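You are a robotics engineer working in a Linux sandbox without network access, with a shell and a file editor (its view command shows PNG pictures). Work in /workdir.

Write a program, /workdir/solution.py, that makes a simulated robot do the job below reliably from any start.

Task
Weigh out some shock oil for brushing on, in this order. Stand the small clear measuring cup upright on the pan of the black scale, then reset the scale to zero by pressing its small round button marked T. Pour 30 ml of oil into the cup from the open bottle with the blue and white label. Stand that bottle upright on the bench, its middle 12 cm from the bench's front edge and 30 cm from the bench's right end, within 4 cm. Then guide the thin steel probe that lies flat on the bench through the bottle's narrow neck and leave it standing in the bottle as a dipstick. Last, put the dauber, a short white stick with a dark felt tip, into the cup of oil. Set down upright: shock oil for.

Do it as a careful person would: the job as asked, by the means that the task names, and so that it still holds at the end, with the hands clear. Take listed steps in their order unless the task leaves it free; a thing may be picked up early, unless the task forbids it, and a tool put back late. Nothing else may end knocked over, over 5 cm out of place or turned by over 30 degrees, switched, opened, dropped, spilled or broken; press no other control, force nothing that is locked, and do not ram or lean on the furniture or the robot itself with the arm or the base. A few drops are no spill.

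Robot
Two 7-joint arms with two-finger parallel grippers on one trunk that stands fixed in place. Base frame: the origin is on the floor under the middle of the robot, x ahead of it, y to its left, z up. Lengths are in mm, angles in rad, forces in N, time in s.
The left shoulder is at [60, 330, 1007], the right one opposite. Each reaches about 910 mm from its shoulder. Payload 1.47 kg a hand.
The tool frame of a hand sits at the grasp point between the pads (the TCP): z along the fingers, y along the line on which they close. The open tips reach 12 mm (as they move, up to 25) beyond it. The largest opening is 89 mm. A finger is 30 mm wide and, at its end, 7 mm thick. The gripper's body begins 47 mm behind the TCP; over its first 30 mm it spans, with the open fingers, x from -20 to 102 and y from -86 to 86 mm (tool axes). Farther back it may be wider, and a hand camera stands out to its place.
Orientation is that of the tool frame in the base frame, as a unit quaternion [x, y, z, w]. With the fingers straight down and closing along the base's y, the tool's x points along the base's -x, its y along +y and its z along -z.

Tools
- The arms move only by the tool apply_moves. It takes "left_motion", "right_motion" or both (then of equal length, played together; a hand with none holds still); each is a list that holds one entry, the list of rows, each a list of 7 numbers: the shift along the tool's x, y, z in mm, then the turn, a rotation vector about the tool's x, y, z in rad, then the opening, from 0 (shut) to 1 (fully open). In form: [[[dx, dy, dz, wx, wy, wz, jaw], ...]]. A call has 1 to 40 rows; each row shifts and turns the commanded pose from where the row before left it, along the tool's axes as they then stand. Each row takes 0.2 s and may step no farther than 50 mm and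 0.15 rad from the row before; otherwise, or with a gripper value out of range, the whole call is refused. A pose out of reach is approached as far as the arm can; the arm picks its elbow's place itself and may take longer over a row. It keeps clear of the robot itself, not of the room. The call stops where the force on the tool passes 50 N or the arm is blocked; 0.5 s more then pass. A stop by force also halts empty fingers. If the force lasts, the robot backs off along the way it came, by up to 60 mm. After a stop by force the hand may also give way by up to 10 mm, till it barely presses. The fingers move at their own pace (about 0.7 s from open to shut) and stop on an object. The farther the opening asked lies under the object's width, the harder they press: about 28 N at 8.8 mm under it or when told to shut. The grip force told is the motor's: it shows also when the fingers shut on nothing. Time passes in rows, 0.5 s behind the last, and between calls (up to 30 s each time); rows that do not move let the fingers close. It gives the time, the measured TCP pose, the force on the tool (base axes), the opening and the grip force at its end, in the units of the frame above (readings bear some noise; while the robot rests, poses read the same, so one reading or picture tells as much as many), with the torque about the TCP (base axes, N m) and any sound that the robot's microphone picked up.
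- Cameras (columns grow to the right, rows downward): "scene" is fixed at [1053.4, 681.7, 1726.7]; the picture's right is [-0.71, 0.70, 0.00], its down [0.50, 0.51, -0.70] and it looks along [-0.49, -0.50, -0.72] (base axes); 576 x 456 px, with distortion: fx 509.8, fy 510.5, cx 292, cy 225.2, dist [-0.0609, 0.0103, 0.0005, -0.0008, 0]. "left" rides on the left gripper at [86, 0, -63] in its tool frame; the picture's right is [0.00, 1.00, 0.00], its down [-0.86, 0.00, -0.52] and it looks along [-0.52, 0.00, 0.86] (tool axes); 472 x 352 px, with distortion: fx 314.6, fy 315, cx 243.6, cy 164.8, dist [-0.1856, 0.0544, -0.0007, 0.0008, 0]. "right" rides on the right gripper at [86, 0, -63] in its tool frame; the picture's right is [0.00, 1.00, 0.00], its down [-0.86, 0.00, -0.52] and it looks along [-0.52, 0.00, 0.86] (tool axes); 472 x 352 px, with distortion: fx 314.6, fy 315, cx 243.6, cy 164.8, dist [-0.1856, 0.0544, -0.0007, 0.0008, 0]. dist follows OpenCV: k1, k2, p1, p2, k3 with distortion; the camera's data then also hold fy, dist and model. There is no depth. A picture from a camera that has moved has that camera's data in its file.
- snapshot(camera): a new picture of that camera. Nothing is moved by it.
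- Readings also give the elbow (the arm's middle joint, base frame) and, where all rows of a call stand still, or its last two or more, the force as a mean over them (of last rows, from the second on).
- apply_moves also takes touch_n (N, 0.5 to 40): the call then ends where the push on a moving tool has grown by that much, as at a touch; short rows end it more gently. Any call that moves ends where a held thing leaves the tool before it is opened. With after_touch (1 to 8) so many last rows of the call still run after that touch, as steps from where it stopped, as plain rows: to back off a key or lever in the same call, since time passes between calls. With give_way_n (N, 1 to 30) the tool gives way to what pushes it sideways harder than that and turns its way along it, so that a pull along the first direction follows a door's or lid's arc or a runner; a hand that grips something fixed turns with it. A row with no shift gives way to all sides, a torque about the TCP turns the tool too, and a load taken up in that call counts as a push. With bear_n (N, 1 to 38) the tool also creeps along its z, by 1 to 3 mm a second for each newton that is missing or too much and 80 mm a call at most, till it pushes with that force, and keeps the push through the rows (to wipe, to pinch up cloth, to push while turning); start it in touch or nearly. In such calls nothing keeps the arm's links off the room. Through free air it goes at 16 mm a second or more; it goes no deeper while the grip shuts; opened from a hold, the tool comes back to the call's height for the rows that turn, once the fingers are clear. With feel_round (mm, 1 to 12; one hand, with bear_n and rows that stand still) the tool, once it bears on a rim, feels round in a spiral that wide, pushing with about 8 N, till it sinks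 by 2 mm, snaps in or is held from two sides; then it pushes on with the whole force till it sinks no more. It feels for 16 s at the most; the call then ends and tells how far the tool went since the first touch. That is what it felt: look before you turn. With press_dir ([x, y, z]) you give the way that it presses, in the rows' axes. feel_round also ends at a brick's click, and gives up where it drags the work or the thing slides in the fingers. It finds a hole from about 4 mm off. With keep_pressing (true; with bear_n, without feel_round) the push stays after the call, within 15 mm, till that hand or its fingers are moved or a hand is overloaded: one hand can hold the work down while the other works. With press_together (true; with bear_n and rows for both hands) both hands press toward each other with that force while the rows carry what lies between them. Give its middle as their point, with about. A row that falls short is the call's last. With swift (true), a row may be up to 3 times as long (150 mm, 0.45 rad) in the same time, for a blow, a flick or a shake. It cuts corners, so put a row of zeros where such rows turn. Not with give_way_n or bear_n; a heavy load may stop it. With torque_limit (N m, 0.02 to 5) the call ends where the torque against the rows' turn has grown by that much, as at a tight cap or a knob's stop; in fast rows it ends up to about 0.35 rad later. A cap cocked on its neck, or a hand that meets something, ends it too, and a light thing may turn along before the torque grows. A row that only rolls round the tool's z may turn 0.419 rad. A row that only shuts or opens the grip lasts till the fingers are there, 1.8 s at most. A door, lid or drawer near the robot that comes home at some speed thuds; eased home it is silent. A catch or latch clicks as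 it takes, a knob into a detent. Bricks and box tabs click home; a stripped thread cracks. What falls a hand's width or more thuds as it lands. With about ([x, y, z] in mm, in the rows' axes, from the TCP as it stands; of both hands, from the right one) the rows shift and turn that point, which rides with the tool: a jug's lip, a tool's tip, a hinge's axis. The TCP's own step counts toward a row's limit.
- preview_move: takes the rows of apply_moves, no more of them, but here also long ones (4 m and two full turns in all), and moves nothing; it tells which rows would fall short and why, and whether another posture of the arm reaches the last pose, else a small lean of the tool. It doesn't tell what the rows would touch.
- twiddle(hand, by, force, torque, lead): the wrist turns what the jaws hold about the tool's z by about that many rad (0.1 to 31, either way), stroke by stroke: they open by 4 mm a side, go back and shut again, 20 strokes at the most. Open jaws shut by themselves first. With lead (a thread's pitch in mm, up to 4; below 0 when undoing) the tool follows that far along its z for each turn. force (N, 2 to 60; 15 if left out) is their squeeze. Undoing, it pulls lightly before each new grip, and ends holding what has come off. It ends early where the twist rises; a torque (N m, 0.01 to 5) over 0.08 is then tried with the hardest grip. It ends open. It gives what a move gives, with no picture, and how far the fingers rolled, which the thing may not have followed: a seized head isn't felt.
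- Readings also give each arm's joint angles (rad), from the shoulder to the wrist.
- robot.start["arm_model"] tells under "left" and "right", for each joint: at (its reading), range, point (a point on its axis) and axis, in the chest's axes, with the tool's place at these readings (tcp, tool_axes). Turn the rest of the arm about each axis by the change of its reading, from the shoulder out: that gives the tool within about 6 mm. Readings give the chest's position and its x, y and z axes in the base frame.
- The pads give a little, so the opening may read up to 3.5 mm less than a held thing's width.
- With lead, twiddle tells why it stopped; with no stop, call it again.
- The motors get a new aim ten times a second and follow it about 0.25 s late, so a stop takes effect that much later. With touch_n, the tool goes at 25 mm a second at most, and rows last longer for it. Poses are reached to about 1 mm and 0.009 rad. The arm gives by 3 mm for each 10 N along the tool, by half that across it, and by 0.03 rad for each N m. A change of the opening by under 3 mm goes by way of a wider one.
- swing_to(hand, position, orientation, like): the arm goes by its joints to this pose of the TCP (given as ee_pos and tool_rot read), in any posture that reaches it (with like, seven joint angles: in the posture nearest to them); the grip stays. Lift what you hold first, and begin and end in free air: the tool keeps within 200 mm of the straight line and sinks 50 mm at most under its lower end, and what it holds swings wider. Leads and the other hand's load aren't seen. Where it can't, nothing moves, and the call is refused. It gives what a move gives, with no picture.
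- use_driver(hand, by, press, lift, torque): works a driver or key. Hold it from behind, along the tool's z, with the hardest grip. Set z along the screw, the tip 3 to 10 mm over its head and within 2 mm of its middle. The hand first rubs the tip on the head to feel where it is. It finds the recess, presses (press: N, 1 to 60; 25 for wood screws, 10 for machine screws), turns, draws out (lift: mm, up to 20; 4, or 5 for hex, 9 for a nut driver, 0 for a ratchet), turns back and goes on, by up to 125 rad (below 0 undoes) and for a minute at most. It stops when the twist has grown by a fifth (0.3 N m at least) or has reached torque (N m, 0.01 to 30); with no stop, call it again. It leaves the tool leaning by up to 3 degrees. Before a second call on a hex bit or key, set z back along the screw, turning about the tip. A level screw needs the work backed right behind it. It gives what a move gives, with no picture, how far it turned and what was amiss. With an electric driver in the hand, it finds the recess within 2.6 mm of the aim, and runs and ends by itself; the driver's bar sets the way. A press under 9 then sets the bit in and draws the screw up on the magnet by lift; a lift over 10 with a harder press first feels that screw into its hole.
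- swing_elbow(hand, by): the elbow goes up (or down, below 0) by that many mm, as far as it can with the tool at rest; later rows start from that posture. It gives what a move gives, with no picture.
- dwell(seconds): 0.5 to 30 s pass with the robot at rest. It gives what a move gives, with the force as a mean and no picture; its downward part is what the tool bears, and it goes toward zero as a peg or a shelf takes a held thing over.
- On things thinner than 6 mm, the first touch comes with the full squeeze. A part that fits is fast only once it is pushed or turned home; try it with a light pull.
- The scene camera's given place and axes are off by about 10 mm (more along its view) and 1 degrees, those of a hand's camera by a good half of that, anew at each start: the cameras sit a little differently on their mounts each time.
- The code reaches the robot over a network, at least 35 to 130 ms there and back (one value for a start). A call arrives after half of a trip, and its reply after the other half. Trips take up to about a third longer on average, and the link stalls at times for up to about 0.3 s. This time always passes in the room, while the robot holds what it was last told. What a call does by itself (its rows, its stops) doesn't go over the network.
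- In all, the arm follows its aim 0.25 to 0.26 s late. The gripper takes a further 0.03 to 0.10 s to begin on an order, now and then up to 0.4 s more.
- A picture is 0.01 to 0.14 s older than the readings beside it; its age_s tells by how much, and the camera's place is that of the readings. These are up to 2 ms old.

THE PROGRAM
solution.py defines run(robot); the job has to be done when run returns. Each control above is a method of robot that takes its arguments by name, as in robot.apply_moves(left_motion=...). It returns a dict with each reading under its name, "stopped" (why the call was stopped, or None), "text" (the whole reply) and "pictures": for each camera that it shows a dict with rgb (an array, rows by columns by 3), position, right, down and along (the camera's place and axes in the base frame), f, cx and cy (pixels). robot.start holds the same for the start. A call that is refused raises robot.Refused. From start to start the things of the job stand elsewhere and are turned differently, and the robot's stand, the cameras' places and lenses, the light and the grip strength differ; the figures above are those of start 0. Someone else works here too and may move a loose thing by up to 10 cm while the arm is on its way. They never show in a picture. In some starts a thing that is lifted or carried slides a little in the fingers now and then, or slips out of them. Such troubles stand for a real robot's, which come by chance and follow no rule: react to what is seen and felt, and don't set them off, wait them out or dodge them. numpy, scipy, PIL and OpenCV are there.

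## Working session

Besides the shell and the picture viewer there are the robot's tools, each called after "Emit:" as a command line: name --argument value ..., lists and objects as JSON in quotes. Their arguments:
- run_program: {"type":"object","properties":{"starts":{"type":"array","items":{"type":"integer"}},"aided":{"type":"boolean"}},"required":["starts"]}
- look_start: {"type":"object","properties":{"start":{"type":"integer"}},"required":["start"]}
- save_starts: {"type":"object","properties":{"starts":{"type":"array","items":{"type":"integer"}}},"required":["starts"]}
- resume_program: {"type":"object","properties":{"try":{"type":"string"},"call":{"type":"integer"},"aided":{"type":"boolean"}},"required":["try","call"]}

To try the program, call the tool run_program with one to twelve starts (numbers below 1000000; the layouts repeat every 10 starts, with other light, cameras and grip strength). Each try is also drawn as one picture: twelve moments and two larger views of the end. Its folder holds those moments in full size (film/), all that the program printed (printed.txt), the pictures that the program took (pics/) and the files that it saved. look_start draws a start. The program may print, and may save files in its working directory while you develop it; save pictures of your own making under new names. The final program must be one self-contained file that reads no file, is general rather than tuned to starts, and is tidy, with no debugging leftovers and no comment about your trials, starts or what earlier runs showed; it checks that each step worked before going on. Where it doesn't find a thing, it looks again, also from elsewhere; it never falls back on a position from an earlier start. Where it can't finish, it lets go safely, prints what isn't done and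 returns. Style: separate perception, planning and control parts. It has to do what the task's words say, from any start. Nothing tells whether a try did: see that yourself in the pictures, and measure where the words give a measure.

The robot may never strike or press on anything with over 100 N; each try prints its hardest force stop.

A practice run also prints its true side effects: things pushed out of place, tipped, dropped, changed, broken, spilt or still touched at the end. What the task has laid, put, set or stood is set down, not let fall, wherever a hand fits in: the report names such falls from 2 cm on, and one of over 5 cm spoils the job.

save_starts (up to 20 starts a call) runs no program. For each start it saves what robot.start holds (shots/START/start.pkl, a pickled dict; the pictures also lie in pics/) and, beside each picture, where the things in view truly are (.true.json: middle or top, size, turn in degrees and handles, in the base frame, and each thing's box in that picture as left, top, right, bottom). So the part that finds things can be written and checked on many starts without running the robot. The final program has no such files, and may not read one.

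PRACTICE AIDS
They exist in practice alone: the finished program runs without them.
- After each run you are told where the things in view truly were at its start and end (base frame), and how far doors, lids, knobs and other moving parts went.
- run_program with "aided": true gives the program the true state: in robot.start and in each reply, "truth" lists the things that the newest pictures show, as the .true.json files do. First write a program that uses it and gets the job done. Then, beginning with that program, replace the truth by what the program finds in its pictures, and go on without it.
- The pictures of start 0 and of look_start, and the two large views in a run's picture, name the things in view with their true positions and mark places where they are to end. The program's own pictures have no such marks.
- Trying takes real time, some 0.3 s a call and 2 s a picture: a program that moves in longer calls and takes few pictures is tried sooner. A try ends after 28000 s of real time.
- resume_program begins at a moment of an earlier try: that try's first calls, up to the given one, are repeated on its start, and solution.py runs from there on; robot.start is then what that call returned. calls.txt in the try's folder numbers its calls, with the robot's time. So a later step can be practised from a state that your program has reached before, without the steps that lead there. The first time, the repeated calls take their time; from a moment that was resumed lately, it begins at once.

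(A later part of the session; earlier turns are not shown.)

View /workdir/tmp/hands.png

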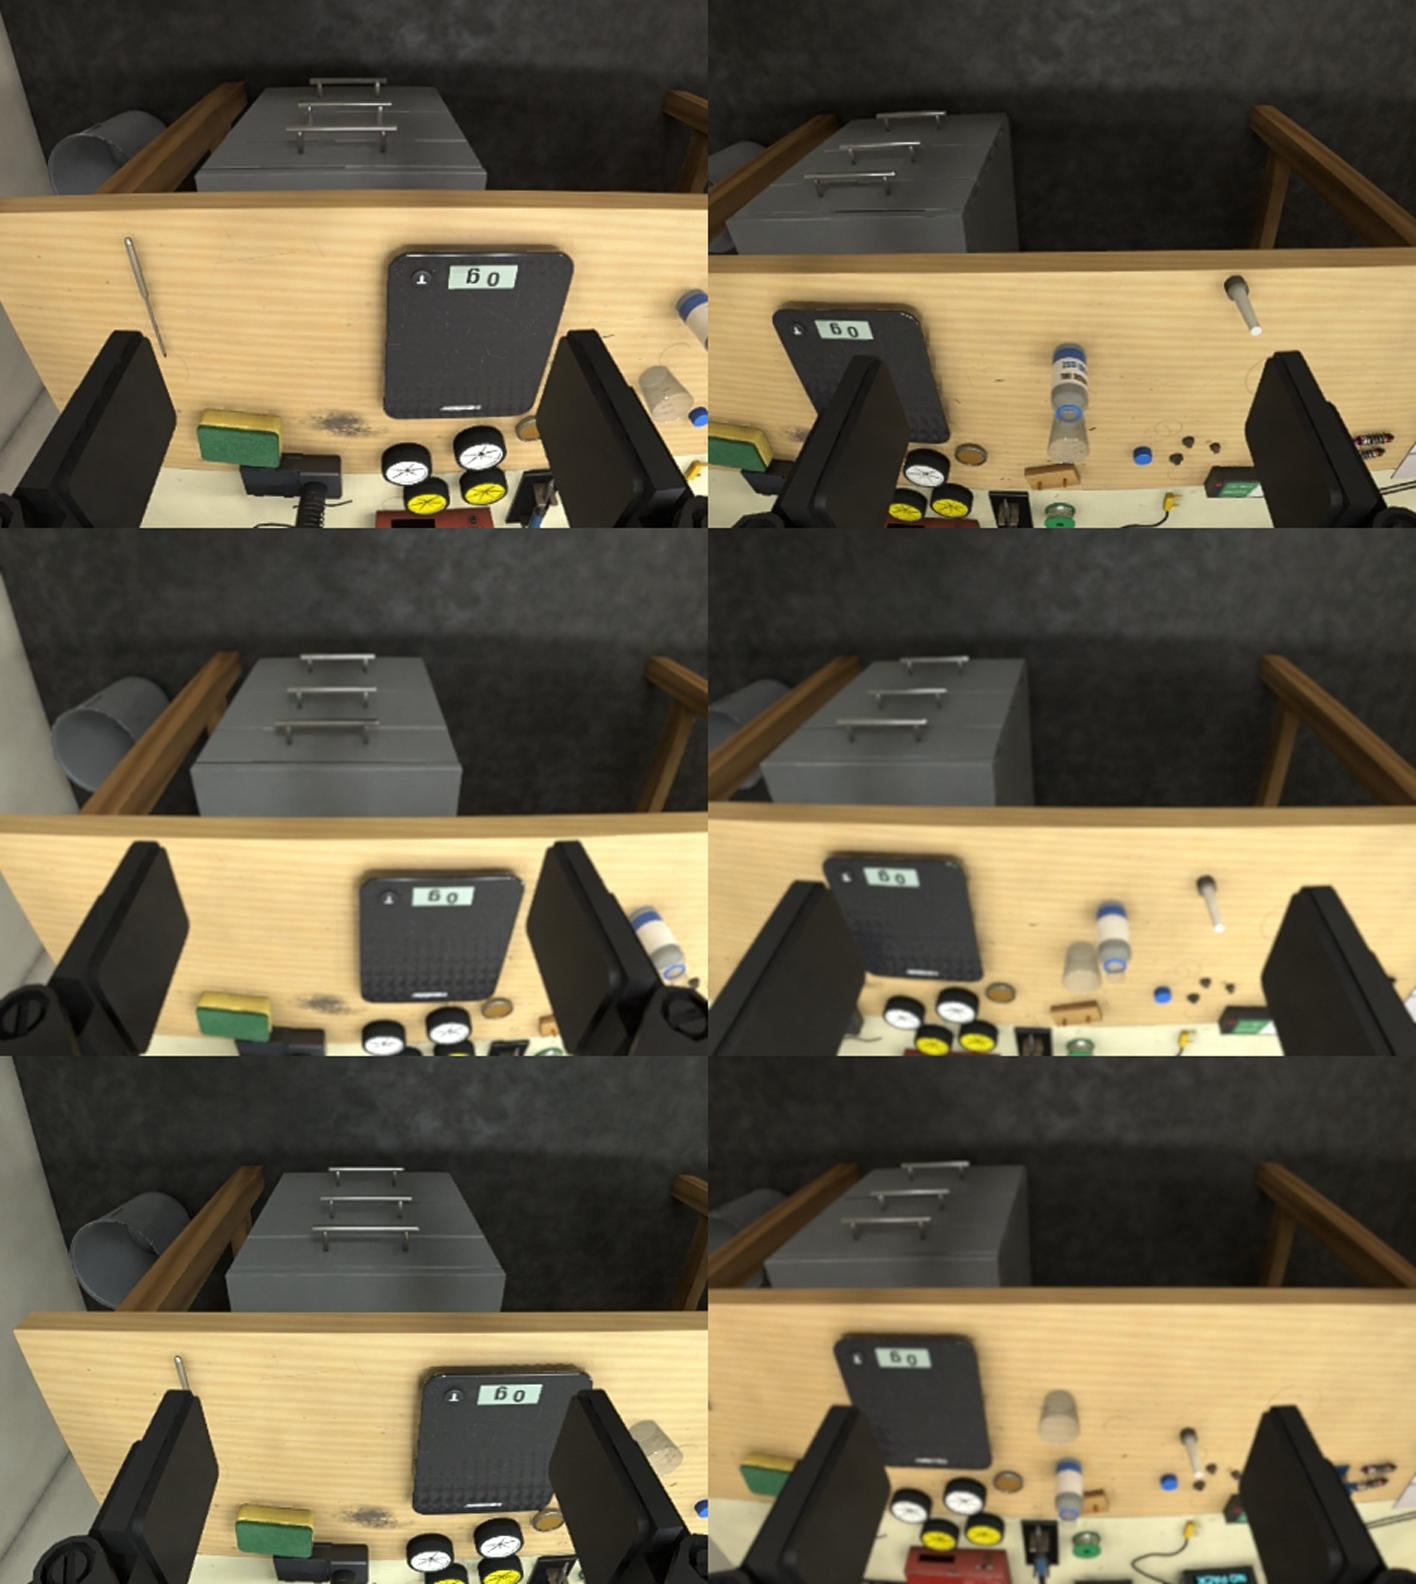

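```bash
mkdir -p /workdir/dev && cd /workdir && cat > dev/lib0.py <<'EOF'
import time, pickle, math
import numpy as np, cv2
from scipy.spatial.transform import Rotation as Rot

def unit(v):
    v=np.asarray(v,float); return v/np.linalg.norm(v)
def tool_frame(yaw,pitch,roll=0.0):
    """fingers point along azimuth yaw, pitch below horizontal; camera on top for roll 0 (degrees)"""
    y,p=np.radians([yaw,pitch])
    z=np.array([np.cos(y)*np.cos(p),np.sin(y)*np.cos(p),-np.sin(p)])
    x=np.array([np.cos(y)*np.sin(p),np.sin(y)*np.sin(p),np.cos(p)])
    return np.column_stack([x,np.cross(z,x),z])@Rot.from_rotvec([0,0,np.radians(roll)]).as_matrix()

class Bot:
    def __init__(s,robot):
        s.r=robot; s.last=robot.start; s.jaw={'left':1.0,'right':1.0}; s.log=[]; s.n=0
    def pose(s,h):
        return np.array(s.last[h+'_ee_pos']),Rot.from_quat(s.last[h+'_tool_rot']).as_matrix()
    def call(s,name,tag=None,**k):
        t=time.time(); r=getattr(s.r,name)(**k)
        if 'left_ee_pos' in r or 'right_ee_pos' in r: s.last={**s.last,**r}
        s.n+=1
        print(s.n,name,tag,'real %.1f'%(time.time()-t),'t',r.get('t'),'stopped',r.get('stopped'),'pics',list(r.get('pictures',{})))
        s.log.append((name,tag,r))
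        return r
    def rows(s,h,p1,R1,jaw=None,step=45,ang=0.14,start=None):
        p0,R0=start or s.pose(h)
        if jaw is not None: s.jaw[h]=jaw
        w=Rot.from_matrix(R0.T@R1).as_rotvec(); d=np.asarray(p1,float)-p0
        n=max(1,int(np.ceil(max(np.linalg.norm(d)/step,np.linalg.norm(w)/ang))))
        out=[]
        for i in range(n):
            Ri=R0@Rot.from_rotvec(w*i/n).as_matrix()
            out.append([float(v) for v in (*(Ri.T@d/n),*(w/n),s.jaw[h])])
        return out
    def move(s,h,p1,R1=None,jaw=None,step=45,ang=0.14,tag=None,**k):
        if R1 is None: R1=s.pose(h)[1]
        rows=s.rows(h,p1,R1,jaw,step,ang)
        for i in range(0,len(rows),40):
            r=s.call('apply_moves',tag,**{h+'_motion':[rows[i:i+40]]},**k)
            if r['stopped']: break
        p,R=s.pose(h)
        print('   err',np.round(p-p1,1),np.round(Rot.from_matrix(R1.T@R).as_rotvec(),4),'q',s.last[h+'_joint angles'],'F',s.last[h+'_wrist_force'],'gap',s.last[h+'_finger_gap'])
        return r
    def grip(s,h,jaw,tag=None):
        s.jaw[h]=jaw
        r=s.call('apply_moves',tag,**{h+'_motion':[[[0,0,0,0,0,0,jaw]]]})
        print('   gap',r[h+'_finger_gap'],r[h+'_gripper_force'])
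        return r
    def swing(s,h,p,R,like=None,tag=None):
        k={} if like is None else {'like':[float(v) for v in like]}
        r=s.call('swing_to',tag,hand=h,position=[float(v) for v in p],orientation=[float(v) for v in Rot.from_matrix(R).as_quat()],**k)
        print('   err',np.round(s.pose(h)[0]-p,1),'q',s.last[h+'_joint angles'])
        return r
    def snap(s,c,tag=None):
        return s.call('snapshot',tag,camera=c)
    def save(s,name='log.pkl'):
        pickle.dump([('start',None,s.r.start)]+s.log,open(name,'wb'))
EOF
cat > dev/e1.py <<'EOF'
def run(robot):
    b=Bot(robot)
    T={t['name']:t for t in robot.start['truth']} if isinstance(robot.start['truth'],list) else robot.start['truth']
    print(robot.start['truth'])
    try:
        print([m for m in dir(robot) if not m.startswith('_')])
        r=b.move('right',[480,-200,1100],tag='r1'); print(r['text']); print(r.keys())
        r=b.snap('right'); print(r['text']); print(r.keys())
        r=b.call('dwell',seconds=5); print(r['text'])
        r=b.call('preview_move',left_motion=[[[-600,0,0,0,0,0,1]]]); print(r)
        b.move('right',[575,-320,920],tag='probe')
        b.move('right',[560,-40,930],tag='lcd')
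        b.move('right',[480,-200,1100],tag='r1')
        r=b.swing('left',[500,260,1050],tool_frame(0,60)); print(r['text'])
        b.move('left',[480,236,1000],tool_frame(0,30),tag='bottle_side')
        b.move('left',[581,236,1000],tool_frame(0,70),tag='bottle_top')
        b.move('left',[692,233,1000],tool_frame(0,70),tag='cup_top')
    finally:
        b.save()
EOF
cat dev/lib0.py dev/e1.py > solution.py
```

```text
(no output)
```

Emit:
run_program --starts '[0]' --aided true

```text
start 0: the program ran to its end; ended at 21 s after 11 calls; force stops 0; side effects: none; picture: runs/002_start0/film.png
truly, at the start (base frame, mm): measuring cup middle [692.0, 233.0, 885.0], turned 98.0 degrees; kitchen scale pan top [638.0, 0.0, 878.0], turned -90.0 degrees; kitchen scale tare button middle [534.0, -55.0, 879.0], slid to -0.0 (shut 0.0, open 2.0); shock oil bottle middle [581.0, 236.0, 909.0], turned -122.0 degrees; bench front top [605.0, 100.0, 860.0], turned -90.0 degrees; steel probe middle [575.0, -320.0, 863.0], turned -90.0 degrees; shock oil top [581.0, 236.0, 864.0], turned -122.0 degrees; felt dauber middle [492.0, 402.0, 895.0], turned -155.0 degrees; kitchen scale middle [620.0, 0.0, 869.0], turned -90.0 degrees
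truly, at the end (base frame, mm): measuring cup middle [692.0, 233.0, 885.0], turned 98.0 degrees; kitchen scale pan top [638.0, 0.0, 878.0], turned -90.0 degrees; kitchen scale tare button middle [534.0, -55.0, 879.0], slid to -0.0 (shut 0.0, open 2.0); shock oil bottle middle [581.0, 236.0, 909.0], turned -122.0 degrees; bench front top [605.0, 100.0, 860.0], turned -90.0 degrees; steel probe middle [575.0, -320.0, 863.0], turned -90.0 degrees; shock oil top [581.0, 236.0, 864.0], turned -122.0 degrees; felt dauber middle [492.0, 402.0, 895.0], turned -155.0 degrees; oil bottle cap middle [770.0, 330.0, 867.0], turned -90.0 degrees; block of solder cups middle [818.0, 208.0, 872.0], turned -76.0 degrees; tin of tyre dressing middle [770.0, 100.0, 864.0], turned -90.0 degrees; pinion gear middle [747.0, 389.0, 865.0], turned -40.0 degrees; pinion gear middle [786.0, 378.0, 865.0], turned 10.0 degrees; pinion gear middle [763.0, 428.0, 865.0], turned -90.0 degrees; spare wheel middle [795.0, 35.0, 873.0], turned -90.0 degrees; solder reel middle [914.0, 215.0, 872.0], turned -90.0 degrees
truly, parts that move: kitchen scale tare button slides from 0 (shut) to 2 (open) mm: -0 at the start, -0 to -0 on the way, -0 at the end; steering wheel of the transmitter turns from 0 (shut) to 35 (open) degrees: -0 at the start, -0 to -0 on the way, -0 at the end; throttle trigger slides from 0 (shut) to 12 (open) mm: -0 at the start, -0 to -0 on the way, -0 at the end; battery hatch turns from 0 (shut) to 150 (open) degrees: -0 at the start, -0 to -0 on the way, -0 at the end
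ame': 'throttle trigger', 'centre': [850.0, -217.0, 964.0], 'handles': [[850.0, -219.0, 960.0]], 'moves': 'slides', 'axis': [0.0, 1.0, 0.0], 'now': -0.0, 'shut_open': [0.0, 12.0]}, {'name': 'battery hatch', 'centre': [848.0, -227.0, 887.0], 'handles': [[815.0, -226.0, 887.0]], 'moves': 'turns', 'axis': [0.0, 1.0, 0.0], 'pivot': [881.0, -226.0, 886.0], 'now': -0.0, 'shut_open': [0.0, 150.0]}, {'name': 'spare wheel', 'centre': [826.0, -53.0, 873.0], 'size': [63.0, 63.0, 26.0], 'yaw': -50.0, 'tilt': 0, 'foot_top_z': [860.0, 886.0]}], 'pictures': {}}
5 apply_moves probe real 3.8 t 9.8 stopped None pics []
   err [0.2 0.1 0.3] [0. 0. 0.] q [-0.326, 0.208, 0.368, 1.939, -0.087, 1.011, -3.06] F [0.6, -0.1, 0.5] gap 88.8
6 apply_moves lcd real 2.3 t 11.8 stopped None pics []
   err [ 0.  -0.6 -1.1] [0.004 0.    0.002] q [0.103, 0.44, 0.513, 1.63, -0.236, 1.136, -2.463] F [1.0, -0.1, 0.2] gap 88.8
7 apply_moves r1 real 2.0 t 13.5 stopped None pics []
   err [ 2.9 -1.4 -0.3] [-0.006 -0.002 -0.002] q [-0.164, -0.134, 0.421, 1.794, 0.056, 1.468, -2.894] F [-0.3, -0.3, -1.3] gap 88.8
8 swing_to None real 5.7 t 16.7 stopped None pics []
   err [ 0.   0.4 -0.5] q [-0.648, -0.648, 0.723, 2.426, 0.565, 0.75, -0.246]
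t: 16.7
left_ee_pos: [500.0, 260.4, 1049.5]
left_tool_rot: [0.966, 0.001, 0.258, 0.002]
left_wrist_force: [-0.2, -0.9, 0.5]
left_moment: [0.0, -0.02, 0.01]
left_finger_gap: 88.8
left_gripper_force: 0.1
left_joint angles: [-0.648, -0.648, 0.723, 2.426, 0.565, 0.75, -0.246]
left_elbow: [-35.1, 215.9, 1263.1]
right_ee_pos: [482.5, -201.1, 1100.5]
right_tool_rot: [0.0, 1.0, 0.0, 0.0]
right_wrist_force: [0.7, 0.0, -0.6]
right_moment: [-0.01, 0.02, 0.03]
right_finger_gap: 88.8
right_gripper_force: 0.1
right_joint angles: [-0.162, -0.133, 0.421, 1.789, 0.054, 1.473, -2.89]
right_elbow: [72.5, -308.5, 1302.9]
chest position: [-0.0, 0.1, 1007.1]
chest axes: [[1.0, 0.0, 0.0], [0.0, 1.0, 0.0], [0.0, 0.0, 1.0]]
9 apply_moves bottle_side real 2.5 t 18.0 stopped None pics []
   err [0.  0.4 0.5] [0.0025 0.     0.0037] q [0.052, -0.394, 0.552, 2.873, 0.942, -0.461, -0.403] F [-0.7, 0.6, 0.3] gap 88.8
10 apply_moves bottle_top real 2.6 t 19.6 stopped None pics []
   err [-0.7 -1.5 -0.7] [-0.0007 -0.0013  0.0039] q [-1.312, -0.401, 1.393, 2.1, 0.49, 0.81, -0.155] F [-0.8, -0.4, 0.8] gap 88.8
11 apply_moves cup_top real 2.2 t 20.7 stopped None pics []
   err [0.1 1.2 1.4] [ 0.001  -0.0033 -0.0059] q [-2.089, -0.574, 2.014, 1.628, 0.606, 0.946, -0.195] F [0.6, 0.5, 0.6] gap 88.8
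```

```bash
cd /workdir; ls -R runs/002_start0 | head -40; cat runs/002_start0/calls.txt; cut -c1-1500 runs/002_start0/printed.txt | head -90
```

```text
runs/002_start0:
calls.txt
film
film.png
log.pkl
pics
printed.txt
solution.py

runs/002_start0/film:
00_0s.png
01_0s.png
02_7s.png
03_7s.png
04_7s.png
05_14s.png
06_14s.png
07_20s.png
08_20s.png
09_20s.png
10_21s.png
11_21s.png

runs/002_start0/pics:
000_left.json
000_left.png
000_right.json
000_right.png
000_scene.json
000_scene.png
002_right.json
002_right.png
1 1.4 s apply_moves
2 1.5 s snapshot
3 7.0 s dwell
4 7.1 s preview_move
5 9.8 s apply_moves
6 11.8 s apply_moves
7 13.5 s apply_moves
8 16.7 s swing_to
9 18.0 s apply_moves
10 19.6 s apply_moves
11 20.7 s apply_moves
[{'name': 'measuring cup', 'centre': [692.0, 233.0, 885.0], 'size': [50.0, 49.0, 50.0], 'yaw': 98.0, 'tilt': 0, 'foot_top_z': [860.0, 910.0]}, {'name': 'kitchen scale pan', 'top': [638.0, 0.0, 878.0], 'size': [146.0, 140.0], 'yaw': -90.0}, {'name': 'kitchen scale tare button', 'centre': [534.0, -55.0, 879.0], 'handles': [[534.0, -55.0, 881.0]], 'moves': 'slides', 'axis': [0.0, 0.0, -1.0], 'now': -0.0, 'shut_open': [0.0, 2.0]}, {'name': 'shock oil bottle', 'centre': [581.0, 236.0, 909.0], 'size': [36.0, 36.0, 98.0], 'yaw': -122.0, 'tilt': 0, 'foot_top_z': [860.0, 958.0]}, {'name': 'bench front', 'top': [605.0, 100.0, 860.0], 'size': [1100.0, 240.0], 'yaw': -90.0}, {'name': 'steel probe', 'centre': [575.0, -320.0, 863.0], 'size': [7.0, 7.0, 149.0], 'yaw': -90.0, 'tilt': 89, 'foot_top_z': [859.0, 867.0]}, {'name': 'shock oil', 'top': [581.0, 236.0, 864.0], 'size': [22.0, 22.0], 'yaw': -122.0}, {'name': 'felt dauber', 'centre': [492.0, 402.0, 895.0], 'size': [22.0, 22.0, 70.0], 'yaw': -155.0, 'tilt': 0, 'foot_top_z': [860.0, 930.0]}, {'name': 'kitchen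 scale', 'centre': [620.0, 0.0, 869.0], 'size': [170.0, 220.0, 18.0], 'yaw': -90.0, 'tilt': 0, 'foot_top_z': [860.0, 878.0]}]
['Refused', 'start']
1 apply_moves r1 real 2.0 t 1.4 stopped None pics []
   err [0.  0.1 0.8] [-0.002  0.002  0.   ] q [0.794, -0.14, -0.452, 1.794, -0.059, 1.475, -2.791] F [-0.5, -0.8, -0.2] gap 88.8
t: 1.4
left_ee_pos: [305.9, 244.1, 1165.8]
left_tool_rot: [0.0, 1.0, 0.0, 0.0]
left_wrist_force: [0.7, 0.3, -0.1]
left_moment: [0.01, 0.02, -0.04]
left_finger_gap: 88.8
left_gripper_force: 0.1
left_joint angles: [1.161, -0.775, -0.422, 2.018, -0.304, 1.841, -2.375]
left_elbow: [12.5, 491.9, 1252.8]
right_ee_pos: [480.0, -199.9, 1100.8]
right_tool_rot: [0.0, 1.0, 0.001, -0.001]
right_wrist_force: [-0.5, -0.8, -0.2]
right_moment: [-0.04, 0.0, 0.0]
right_finger_gap: 88.8
right_gripper_force: 0.1
right_joint angles: [0.794, -0.14, -0.452, 1.794, -0.059, 1.475, -2.791]
right_elbow: [78.1, -340.2, 1304.6]
right joints allow a turn about the tool's z of: [5.76, -0.175]
chest position: [-0.1, 0.1, 1007.1]
chest axes: [[1.0, 0.0, 0.0001], [0.0, 1.0, 0.0], [-0.0001, 0.0, 1.0]]
dict_keys(['stopped', 'text', 't', 'left_ee_pos', 'left_tool_rot', 'left_wrist_force', 'left_moment', 'left_finger_gap', 'left_gripper_force', 'left_joint angles', 'left_elbow', 'right_ee_pos', 'right_tool_rot', 'right_wrist_force', 'right_moment', 'right_finger_gap', 'right_gripper_force', 'right_joint angles', 'right_elbow', "right joints allow a turn about the tool's z of", 'chest position', 'chest axes', 'truth', 'pictures'])
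2 snapshot None real 0.9 t None stopped None pics ['right']
taken
dict_keys(['stopped', 'text', 'taken', 'truth', 'pictures'])
3 dwell None real 5.5 t 7.0 stopped None pics []
t: 7.0
left_ee_pos: [306.0, 244.1, 1165.8]
left_tool_rot: [0.0, 1.0, 0.0, 0.0]
left_wrist_force: [0.3, -0.3, -0.3]
left_mean force: [0.0, 0.03, 0.05]
left_moment: [0.0, 0.01, -0.02]
left_finger_gap: 88.8
left_gripper_force: 0.1
left_joint angles: [1.161, -0.775, -0.424, 2.016, -0.304, 1.841, -2.375]
left_elbow: [12.5, 491.9, 1252.8]
right_ee_pos: [479.5, -199.6, 1100.7]
right_tool_rot: [0.0, 1.0, 0.0, 0.0]
right_wrist_force: [-0.1, 0.1, 0.5]
right_mean force: [0.05, -0.04, -0.14]
right_moment: [-0.03, -0.03, -0.03]
right_finger_gap: 88.8
right_gripper_force: 0.1
right_joint angles: [0.794, -0.143, -0.45, 1.798, -0.063, 1.473, -2.787]
right_elbow: [78.1, -340.2, 1304.6]
chest position: [-0.0, 0.1, 1007.1]
chest axes: [[1.0, 0.0, 0.0], [0.0, 1.0, 0.0], [0.0, 0.0, 1.0]]
4 preview_move None real 1.3 t None stopped None pics []
{'stopped': None, 'text': 'left hand would fall short: row 1 (row 1: joint 7 at its end (1 is at the shoulder); short by 269.0 mm and 0.0 rad; no clear posture reaches the last pose from here)', 'left hand would fall short': 'row 1 (row 1: joint 7 at its end (1 is at the shoulder); short by 269.0 mm and 0.0 rad; no clear posture reaches the last pose from here)', 'truth': [{'name': 'measuring cup', 'centre': [692.0, 233.0, 885.0], 'size': [50.0, 49.0, 50.0], 'yaw': 98.0, 'tilt': 0, 'foot_top_z': [860.0, 910.0]}, {'name': 'kitchen scale pan', 'top': [638.0, 0.0, 878.0], 'size': [146.0, 140.0], 'yaw': -90.0}, {'name': 'kitchen scale tare button', 'centre': [534.0, -55.0, 879.0], 'handles': [[534.0, -55.0, 881.0]], 'moves': 'slides', 'axis': [0.0, 0.0, -1.0], 'now': -0.0, 'shut_open':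 [0.0, 2.0]}, {'name': 'shock oil bottle', 'centre': [581.0, 236.0, 909.0], 'size': [36.0, 36.0, 98.0], 'yaw': -122.0, 'tilt': 0, 'foot_top_z': [860.0, 958.0]}, {'name': 'bench front', 'top': [605.0, 100.0, 860.0], 'size': [1100.0, 240.0], 'yaw': -90.0}, {'name': 'steel probe', 'centre': [575.0, -320.0, 863.0], 'size': [7.0, 7.0, 149.0], 'yaw': -90.0, 'tilt': 89, 'foot_top_z': [859.0, 867.0]}, {'name': 'shock oil', 'top': [581.0, 236.0, 864.0], 'size': [22.0, 22.0], 'yaw': -122.0}, {'name': 'felt dauber', 'centre': [492.0, 402.0, 895.0], 'size': [22.0, 22.0, 70.0], 'yaw': -155.0, 'tilt': 0, 'foot_top_z': [860.0, 930.0]}, {'name': 'kitchen scale', 'centre': [620.0, 0.0, 869.0], 'size': [170.0, 220.0,
5 apply_moves probe real 3.8 t 9.8 stopped None pics []
   err [0.2 0.1 0.3] [0. 0. 0.] q [-0.326, 0.208, 0.368, 1.939, -0.087, 1.011, -3.06] F [0.6, -0.1, 0.5] gap 88.8
6 apply_moves lcd real 2.3 t 11.8 stopped None pics []
   err [ 0.  -0.6 -1.1] [0.004 0.    0.002] q [0.103, 0.44, 0.513, 1.63, -0.236, 1.136, -2.463] F [1.0, -0.1, 0.2] gap 88.8
7 apply_moves r1 real 2.0 t 13.5 stopped None pics []
   err [ 2.9 -1.4 -0.3] [-0.006 -0.002 -0.002] q [-0.164, -0.134, 0.421, 1.794, 0.056, 1.468, -2.894] F [-0.3, -0.3, -1.3] gap 88.8
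8 swing_to None real 5.7 t 16.7 stopped None pics []
   err [ 0.   0.4 -0.5] q [-0.648, -0.648, 0.723, 2.426, 0.565, 0.75, -0.246]
t: 16.7
left_ee_pos: [500.0, 260.4, 1049.5]
left_tool_rot: [0.966, 0.001, 0.258, 0.002]
left_wrist_force: [-0.2, -0.9, 0.5]
left_moment: [0.0, -0.02, 0.01]
left_finger_gap: 88.8
left_gripper_force: 0.1
left_joint angles: [-0.648, -0.648, 0.723, 2.426, 0.565, 0.75, -0.246]
left_elbow: [-35.1, 215.9, 1263.1]
right_ee_pos: [482.5, -201.1, 1100.5]
right_tool_rot: [0.0, 1.0, 0.0, 0.0]
right_wrist_force: [0.7, 0.0, -0.6]
right_moment: [-0.01, 0.02, 0.03]
right_finger_gap: 88.8
right_gripper_force: 0.1
right_joint angles: [-0.162, -0.133, 0.421, 1.789, 0.054, 1.473, -2.89]
right_elbow: [72.5, -308.5, 1302.9]
chest position: [-0.0, 0.1, 1007.1]
chest axes: [[1.0, 0.0, 0.0], [0.0, 1.0, 0.0], [0.0, 0.0, 1.0]]
9 apply_moves bottle_side real 2.5 t 18.0 stopped None pics []
   err [0.  0.4 0.5] [0.0025 0.     0.0037] q [0.052, -0.394, 0.552, 2.873, 0.942, -0.461, -0.403] F [-0.7, 0.6, 0.3] gap 88.8
10 apply_moves bottle_top real 2.6 t 19.6 stopped None pics []
   err [-0.7 -1.5 -0.7] [-0.0007 -0.0013  0.0039] q [-1.312, -0.401, 1.393, 2.1, 0.49, 0.81, -0.155] F [-0.8, -0.4, 0.8] gap 88.8
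11 apply_moves cup_top real 2.2 t 20.7 stopped None pics []
   err [0.1 1.2 1.4] [ 0.001  -0.0033 -0.0059] q [-2.089, -0.574, 2.014, 1.628, 0.606, 0.946, -0.195] F [0.6, 0.5, 0.6] gap 88.8
```

View /workdir/runs/002_start0/film.png

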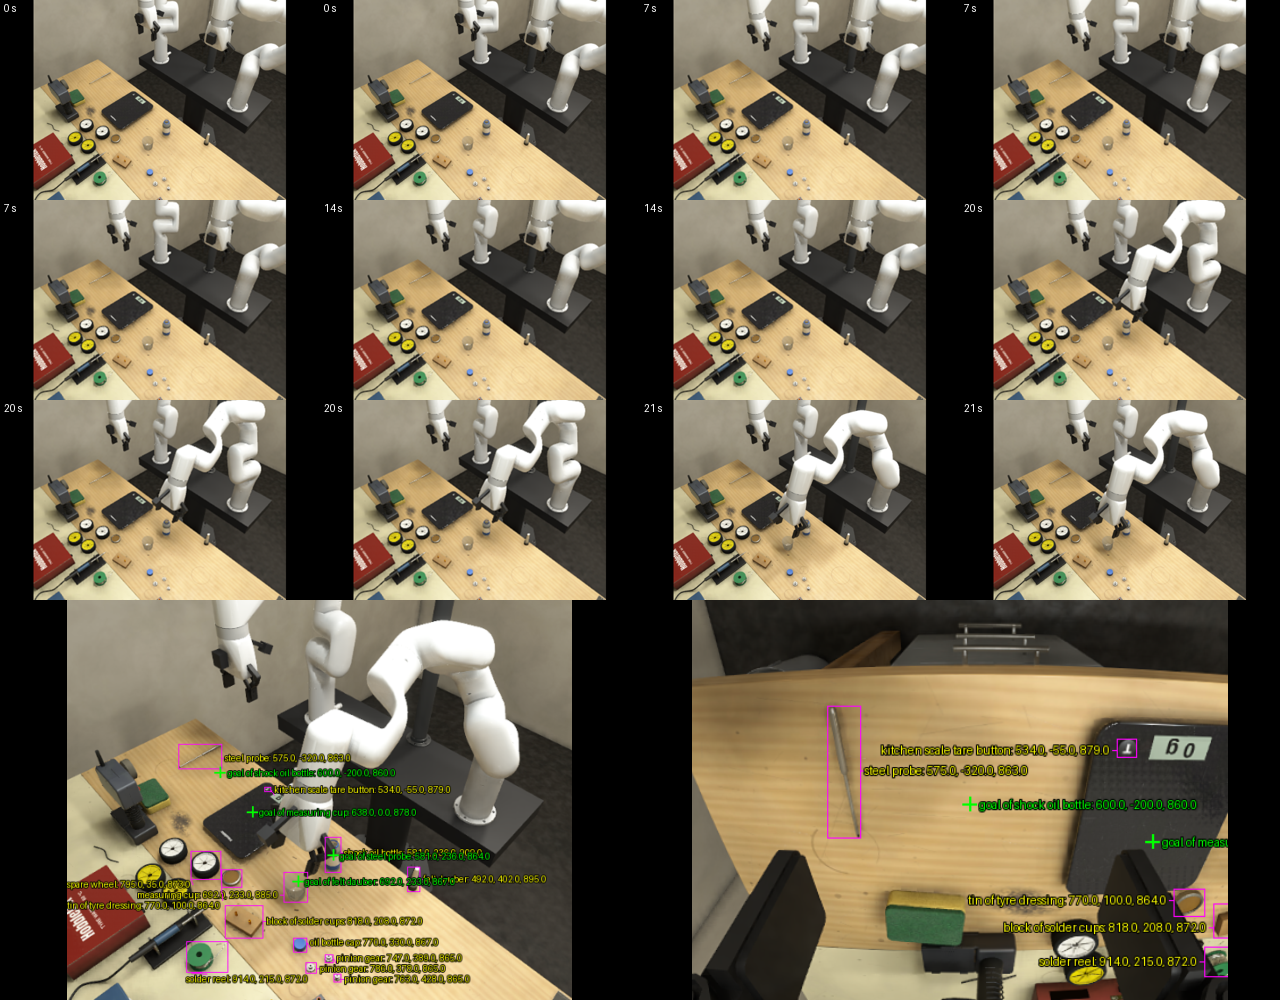

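```bash
cd /workdir && cat > dev/e1.py <<'EOF'
def run(robot):
    b=Bot(robot)
    try:
        b.swing('right',[500,-250,1100],tool_frame(0,80))
        b.snap('right')
        b.move('right',[600,-320,900],tool_frame(0,70),tag='probe'); b.snap('right')
        b.move('right',[540,-40,930],tool_frame(20,60),tag='lcd'); b.snap('right')
        b.grip('right',0); b.snap('right')
        b.grip('right',0.4); b.snap('right')
        b.move('right',[500,-100,1100],tool_frame(60,10),tag='lookleft')
        r=b.swing('left',[500,260,1050],tool_frame(0,60))
        b.snap('left'); b.snap('right')
        b.move('left',[560,236,1000],tool_frame(0,25),tag='bottle_side'); b.snap('left'); b.snap('right')
        b.grip('left',0.4); b.snap('right'); b.snap('scene')
        b.grip('left',0); b.snap('right')
        b.grip('left',1); 
        b.move('left',[581,236,1000],tool_frame(0,60),tag='bottle_top'); b.snap('left')
        b.move('left',[680,233,990],tool_frame(0,45),tag='cup'); b.snap('left')
        b.move('left',[510,402,990],tool_frame(0,45),tag='dauber'); b.snap('left')
    finally:
        b.save()
EOF
cat dev/lib0.py dev/e1.py > solution.py
```

```text
(no output)
```

Emit:
run_program --starts '[0]'

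```text
start 0: the program ran to its end; ended at 26 s after 29 calls; force stops 0; side effects: none; picture: runs/003_start0/film.png
truly, at the start (base frame, mm): measuring cup middle [692.0, 233.0, 885.0], turned 98.0 degrees; kitchen scale pan top [638.0, 0.0, 878.0], turned -90.0 degrees; kitchen scale tare button middle [534.0, -55.0, 879.0], slid to -0.0 (shut 0.0, open 2.0); shock oil bottle middle [581.0, 236.0, 909.0], turned -122.0 degrees; bench front top [605.0, 100.0, 860.0], turned -90.0 degrees; steel probe middle [575.0, -320.0, 863.0], turned -90.0 degrees; shock oil top [581.0, 236.0, 864.0], turned -122.0 degrees; felt dauber middle [492.0, 402.0, 895.0], turned -155.0 degrees; kitchen scale middle [620.0, 0.0, 869.0], turned -90.0 degrees
truly, at the end (base frame, mm): measuring cup middle [692.0, 233.0, 885.0], turned 98.0 degrees; kitchen scale pan top [638.0, 0.0, 878.0], turned -90.0 degrees; kitchen scale tare button middle [534.0, -55.0, 879.0], slid to -0.0 (shut 0.0, open 2.0); shock oil bottle middle [581.0, 236.0, 909.0], turned -122.0 degrees; bench front top [605.0, 100.0, 860.0], turned -90.0 degrees; steel probe middle [575.0, -320.0, 863.0], turned -90.0 degrees; shock oil top [581.0, 236.0, 864.0], turned -122.0 degrees; felt dauber middle [492.0, 402.0, 895.0], turned -155.0 degrees; pinion gear middle [747.0, 389.0, 865.0], turned -40.0 degrees; kitchen scale middle [620.0, 0.0, 869.0], turned -90.0 degrees; pinion gear middle [763.0, 428.0, 865.0], turned -90.0 degrees; oil bottle cap middle [770.0, 330.0, 867.0], turned -90.0 degrees; pinion gear middle [786.0, 378.0, 865.0], turned 10.0 degrees; shock stand middle [780.0, 560.0, 877.0], turned -90.0 degrees; steering wheel of the transmitter middle [811.0, -218.0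, 1016.0], turned to -0.0 degrees (shut 0.0, open 35.0); spare battery middle [845.0, 500.0, 872.0], turned -97.0 degrees
truly, parts that move: kitchen scale tare button slides from 0 (shut) to 2 (open) mm: -0 at the start, -0 to -0 on the way, -0 at the end; steering wheel of the transmitter turns from 0 (shut) to 35 (open) degrees: -0 at the start, -0 to -0 on the way, -0 at the end; throttle trigger slides from 0 (shut) to 12 (open) mm: -0 at the start, -0 to -0 on the way, -0 at the end; battery hatch turns from 0 (shut) to 150 (open) degrees: -0 at the start, -0 to -0 on the way, -0 at the end
.9, -0.8] gap 88.8
4 snapshot None real 1.5 t None stopped None pics ['right']
5 apply_moves lcd real 2.6 t 7.1 stopped None pics []
   err [1.  0.  0.8] [-0.0032  0.0058  0.0005] q [-1.353, -0.255, 1.918, 2.262, 0.321, 0.29, 0.007] F [0.5, -0.5, 0.3] gap 88.8
6 snapshot None real 1.0 t None stopped None pics ['right']
7 apply_moves None real 2.0 t 8.6 stopped None pics []
   gap 0.0 23.0
8 snapshot None real 0.9 t None stopped None pics ['right']
9 apply_moves None real 1.5 t 9.7 stopped None pics []
   gap 35.8 0.1
10 snapshot None real 1.0 t None stopped None pics ['right']
11 apply_moves lookleft real 3.4 t 12.3 stopped None pics []
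   err [-1.4 -0.9 -3.2] [-0.0008 -0.0015  0.0037] q [-0.044, -0.389, 0.218, 2.515, 1.868, 0.944, -2.136] F [-1.0, -0.3, 0.4] gap 35.8
12 swing_to None real 5.6 t 15.4 stopped None pics []
   err [ 0.3 -0.1  0.3] q [-0.648, -0.646, 0.726, 2.423, 0.555, 0.75, -0.237]
13 snapshot None real 1.0 t None stopped None pics ['left']
14 snapshot None real 0.7 t None stopped None pics ['right']
15 apply_moves bottle_side real 2.4 t 17.2 stopped None pics []
   err [-0.3 -1.2 -0.8] [0.     0.0016 0.    ] q [-0.147, -0.047, 0.588, 2.688, 0.625, -0.696, -0.284] F [1.4, -1.0, 0.1] gap 88.8
16 snapshot None real 1.1 t None stopped None pics ['left']
17 snapshot None real 0.8 t None stopped None pics ['right']
18 apply_moves None real 1.9 t 18.5 stopped None pics []
   gap 35.9 0.0
19 snapshot None real 1.0 t None stopped None pics ['right']
20 snapshot None real 1.1 t None stopped None pics ['scene']
21 apply_moves None real 1.5 t 19.7 stopped None pics []
   gap 0.2 22.4
22 snapshot None real 1.0 t None stopped None pics ['right']
23 apply_moves None real 1.5 t 21.1 stopped None pics []
   gap 88.7 0.1
24 apply_moves bottle_top real 2.6 t 23.2 stopped None pics []
   err [ 1.  -0.7  0.4] [0.0014 0.0047 0.0025] q [-1.066, -0.377, 1.22, 2.271, 0.497, 0.518, -0.15] F [0.3, 0.6, 0.3] gap 88.7
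25 snapshot None real 0.9 t None stopped None pics ['left']
26 apply_moves cup real 1.6 t 24.4 stopped None pics []
   err [-0.2  1.7  0.9] [-0.0029 -0.0103 -0.0034] q [-1.936, -0.311, 2.115, 2.128, 0.538, 0.105, -0.206] F [0.7, 0.0, -0.7] gap 88.7
27 snapshot None real 1.4 t None stopped None pics ['left']
28 apply_moves dauber real 2.7 t 26.2 stopped None pics []
   err [-0.6  0.9 -1.7] [-0.0015  0.0113  0.0037] q [-0.578, -0.442, 0.499, 2.642, 1.258, 0.241, -1.187] F [0.1, 0.2, 1.3] gap 88.7
29 snapshot None real 0.9 t None stopped None pics ['left']
```

```bash
cd /workdir && cat > dev/mont.py <<'EOF'
import sys,cv2,numpy as np,glob,os
def mont(files,out,cols=3,scale=1.0,size=None):
    ims=[]
    for f in files:
        im=cv2.imread(f) if isinstance(f,str) else f.copy()
        if size is None: size=(int(im.shape[1]*scale),int(im.shape[0]*scale))
        im=cv2.resize(im,size,interpolation=cv2.INTER_CUBIC if size[0]>im.shape[1] else cv2.INTER_AREA)
        if isinstance(f,str): cv2.putText(im,os.path.basename(f)[:-4],(4,14),0,0.5,(0,255,0),1)
        ims.append(im)
    while len(ims)%cols: ims.append(np.zeros_like(ims[0]))
    cv2.imwrite(out,np.vstack([np.hstack(ims[i:i+cols]) for i in range(0,len(ims),cols)]))
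if __name__=='__main__':
    mont(sys.argv[4:],sys.argv[1],int(sys.argv[2]),float(sys.argv[3]))
EOF
cd runs/003_start0/pics; python3 ../../../dev/mont.py /workdir/tmp/m.png 3 1.2 002_right.png 004_right.png 006_right.png 008_right.png 010_right.png 013_left.png 016_left.png 017_right.png 019_right.png 025_left.png 027_left.png 029_left.png
```

```text
[ WARN:0@0.055] global loadsave.cpp:275 findDecoder imread_('004_right.png'): can't open/read file: check file path/integrity
Traceback (most recent call last):
  File "/workdir/runs/003_start0/pics/../../../dev/mont.py", line 13, in <module>
    mont(sys.argv[4:],sys.argv[1],int(sys.argv[2]),float(sys.argv[3]))
    ~~~~^^^^^^^^^^^^^^^^^^^^^^^^^^^^^^^^^^^^^^^^^^^^^^^^^^^^^^^^^^^^^^
  File "/workdir/runs/003_start0/pics/../../../dev/mont.py", line 7, in mont
    im=cv2.resize(im,size,interpolation=cv2.INTER_CUBIC if size[0]>im.shape[1] else cv2.INTER_AREA)
                                                                   ^^^^^^^^
AttributeError: 'NoneType' object has no attribute 'shape'
```

View /workdir/tmp/m.png

```text
The path /workdir/tmp/m.png does not exist. Please provide a valid path.
```

```bash
cd /workdir/runs/003_start0/pics; ls *.png; python3 ../../../dev/mont.py /workdir/tmp/m.png 3 1.2 $(ls *.png | grep -v 000_ | grep -v scene)
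```

```text
000_left.png
000_right.png
000_scene.png
002_right.png
005_right.png
007_right.png
009_right.png
011_right.png
015_left.png
016_right.png
018_left.png
019_right.png
022_right.png
023_scene.png
025_right.png
028_left.png
031_left.png
033_left.png
```

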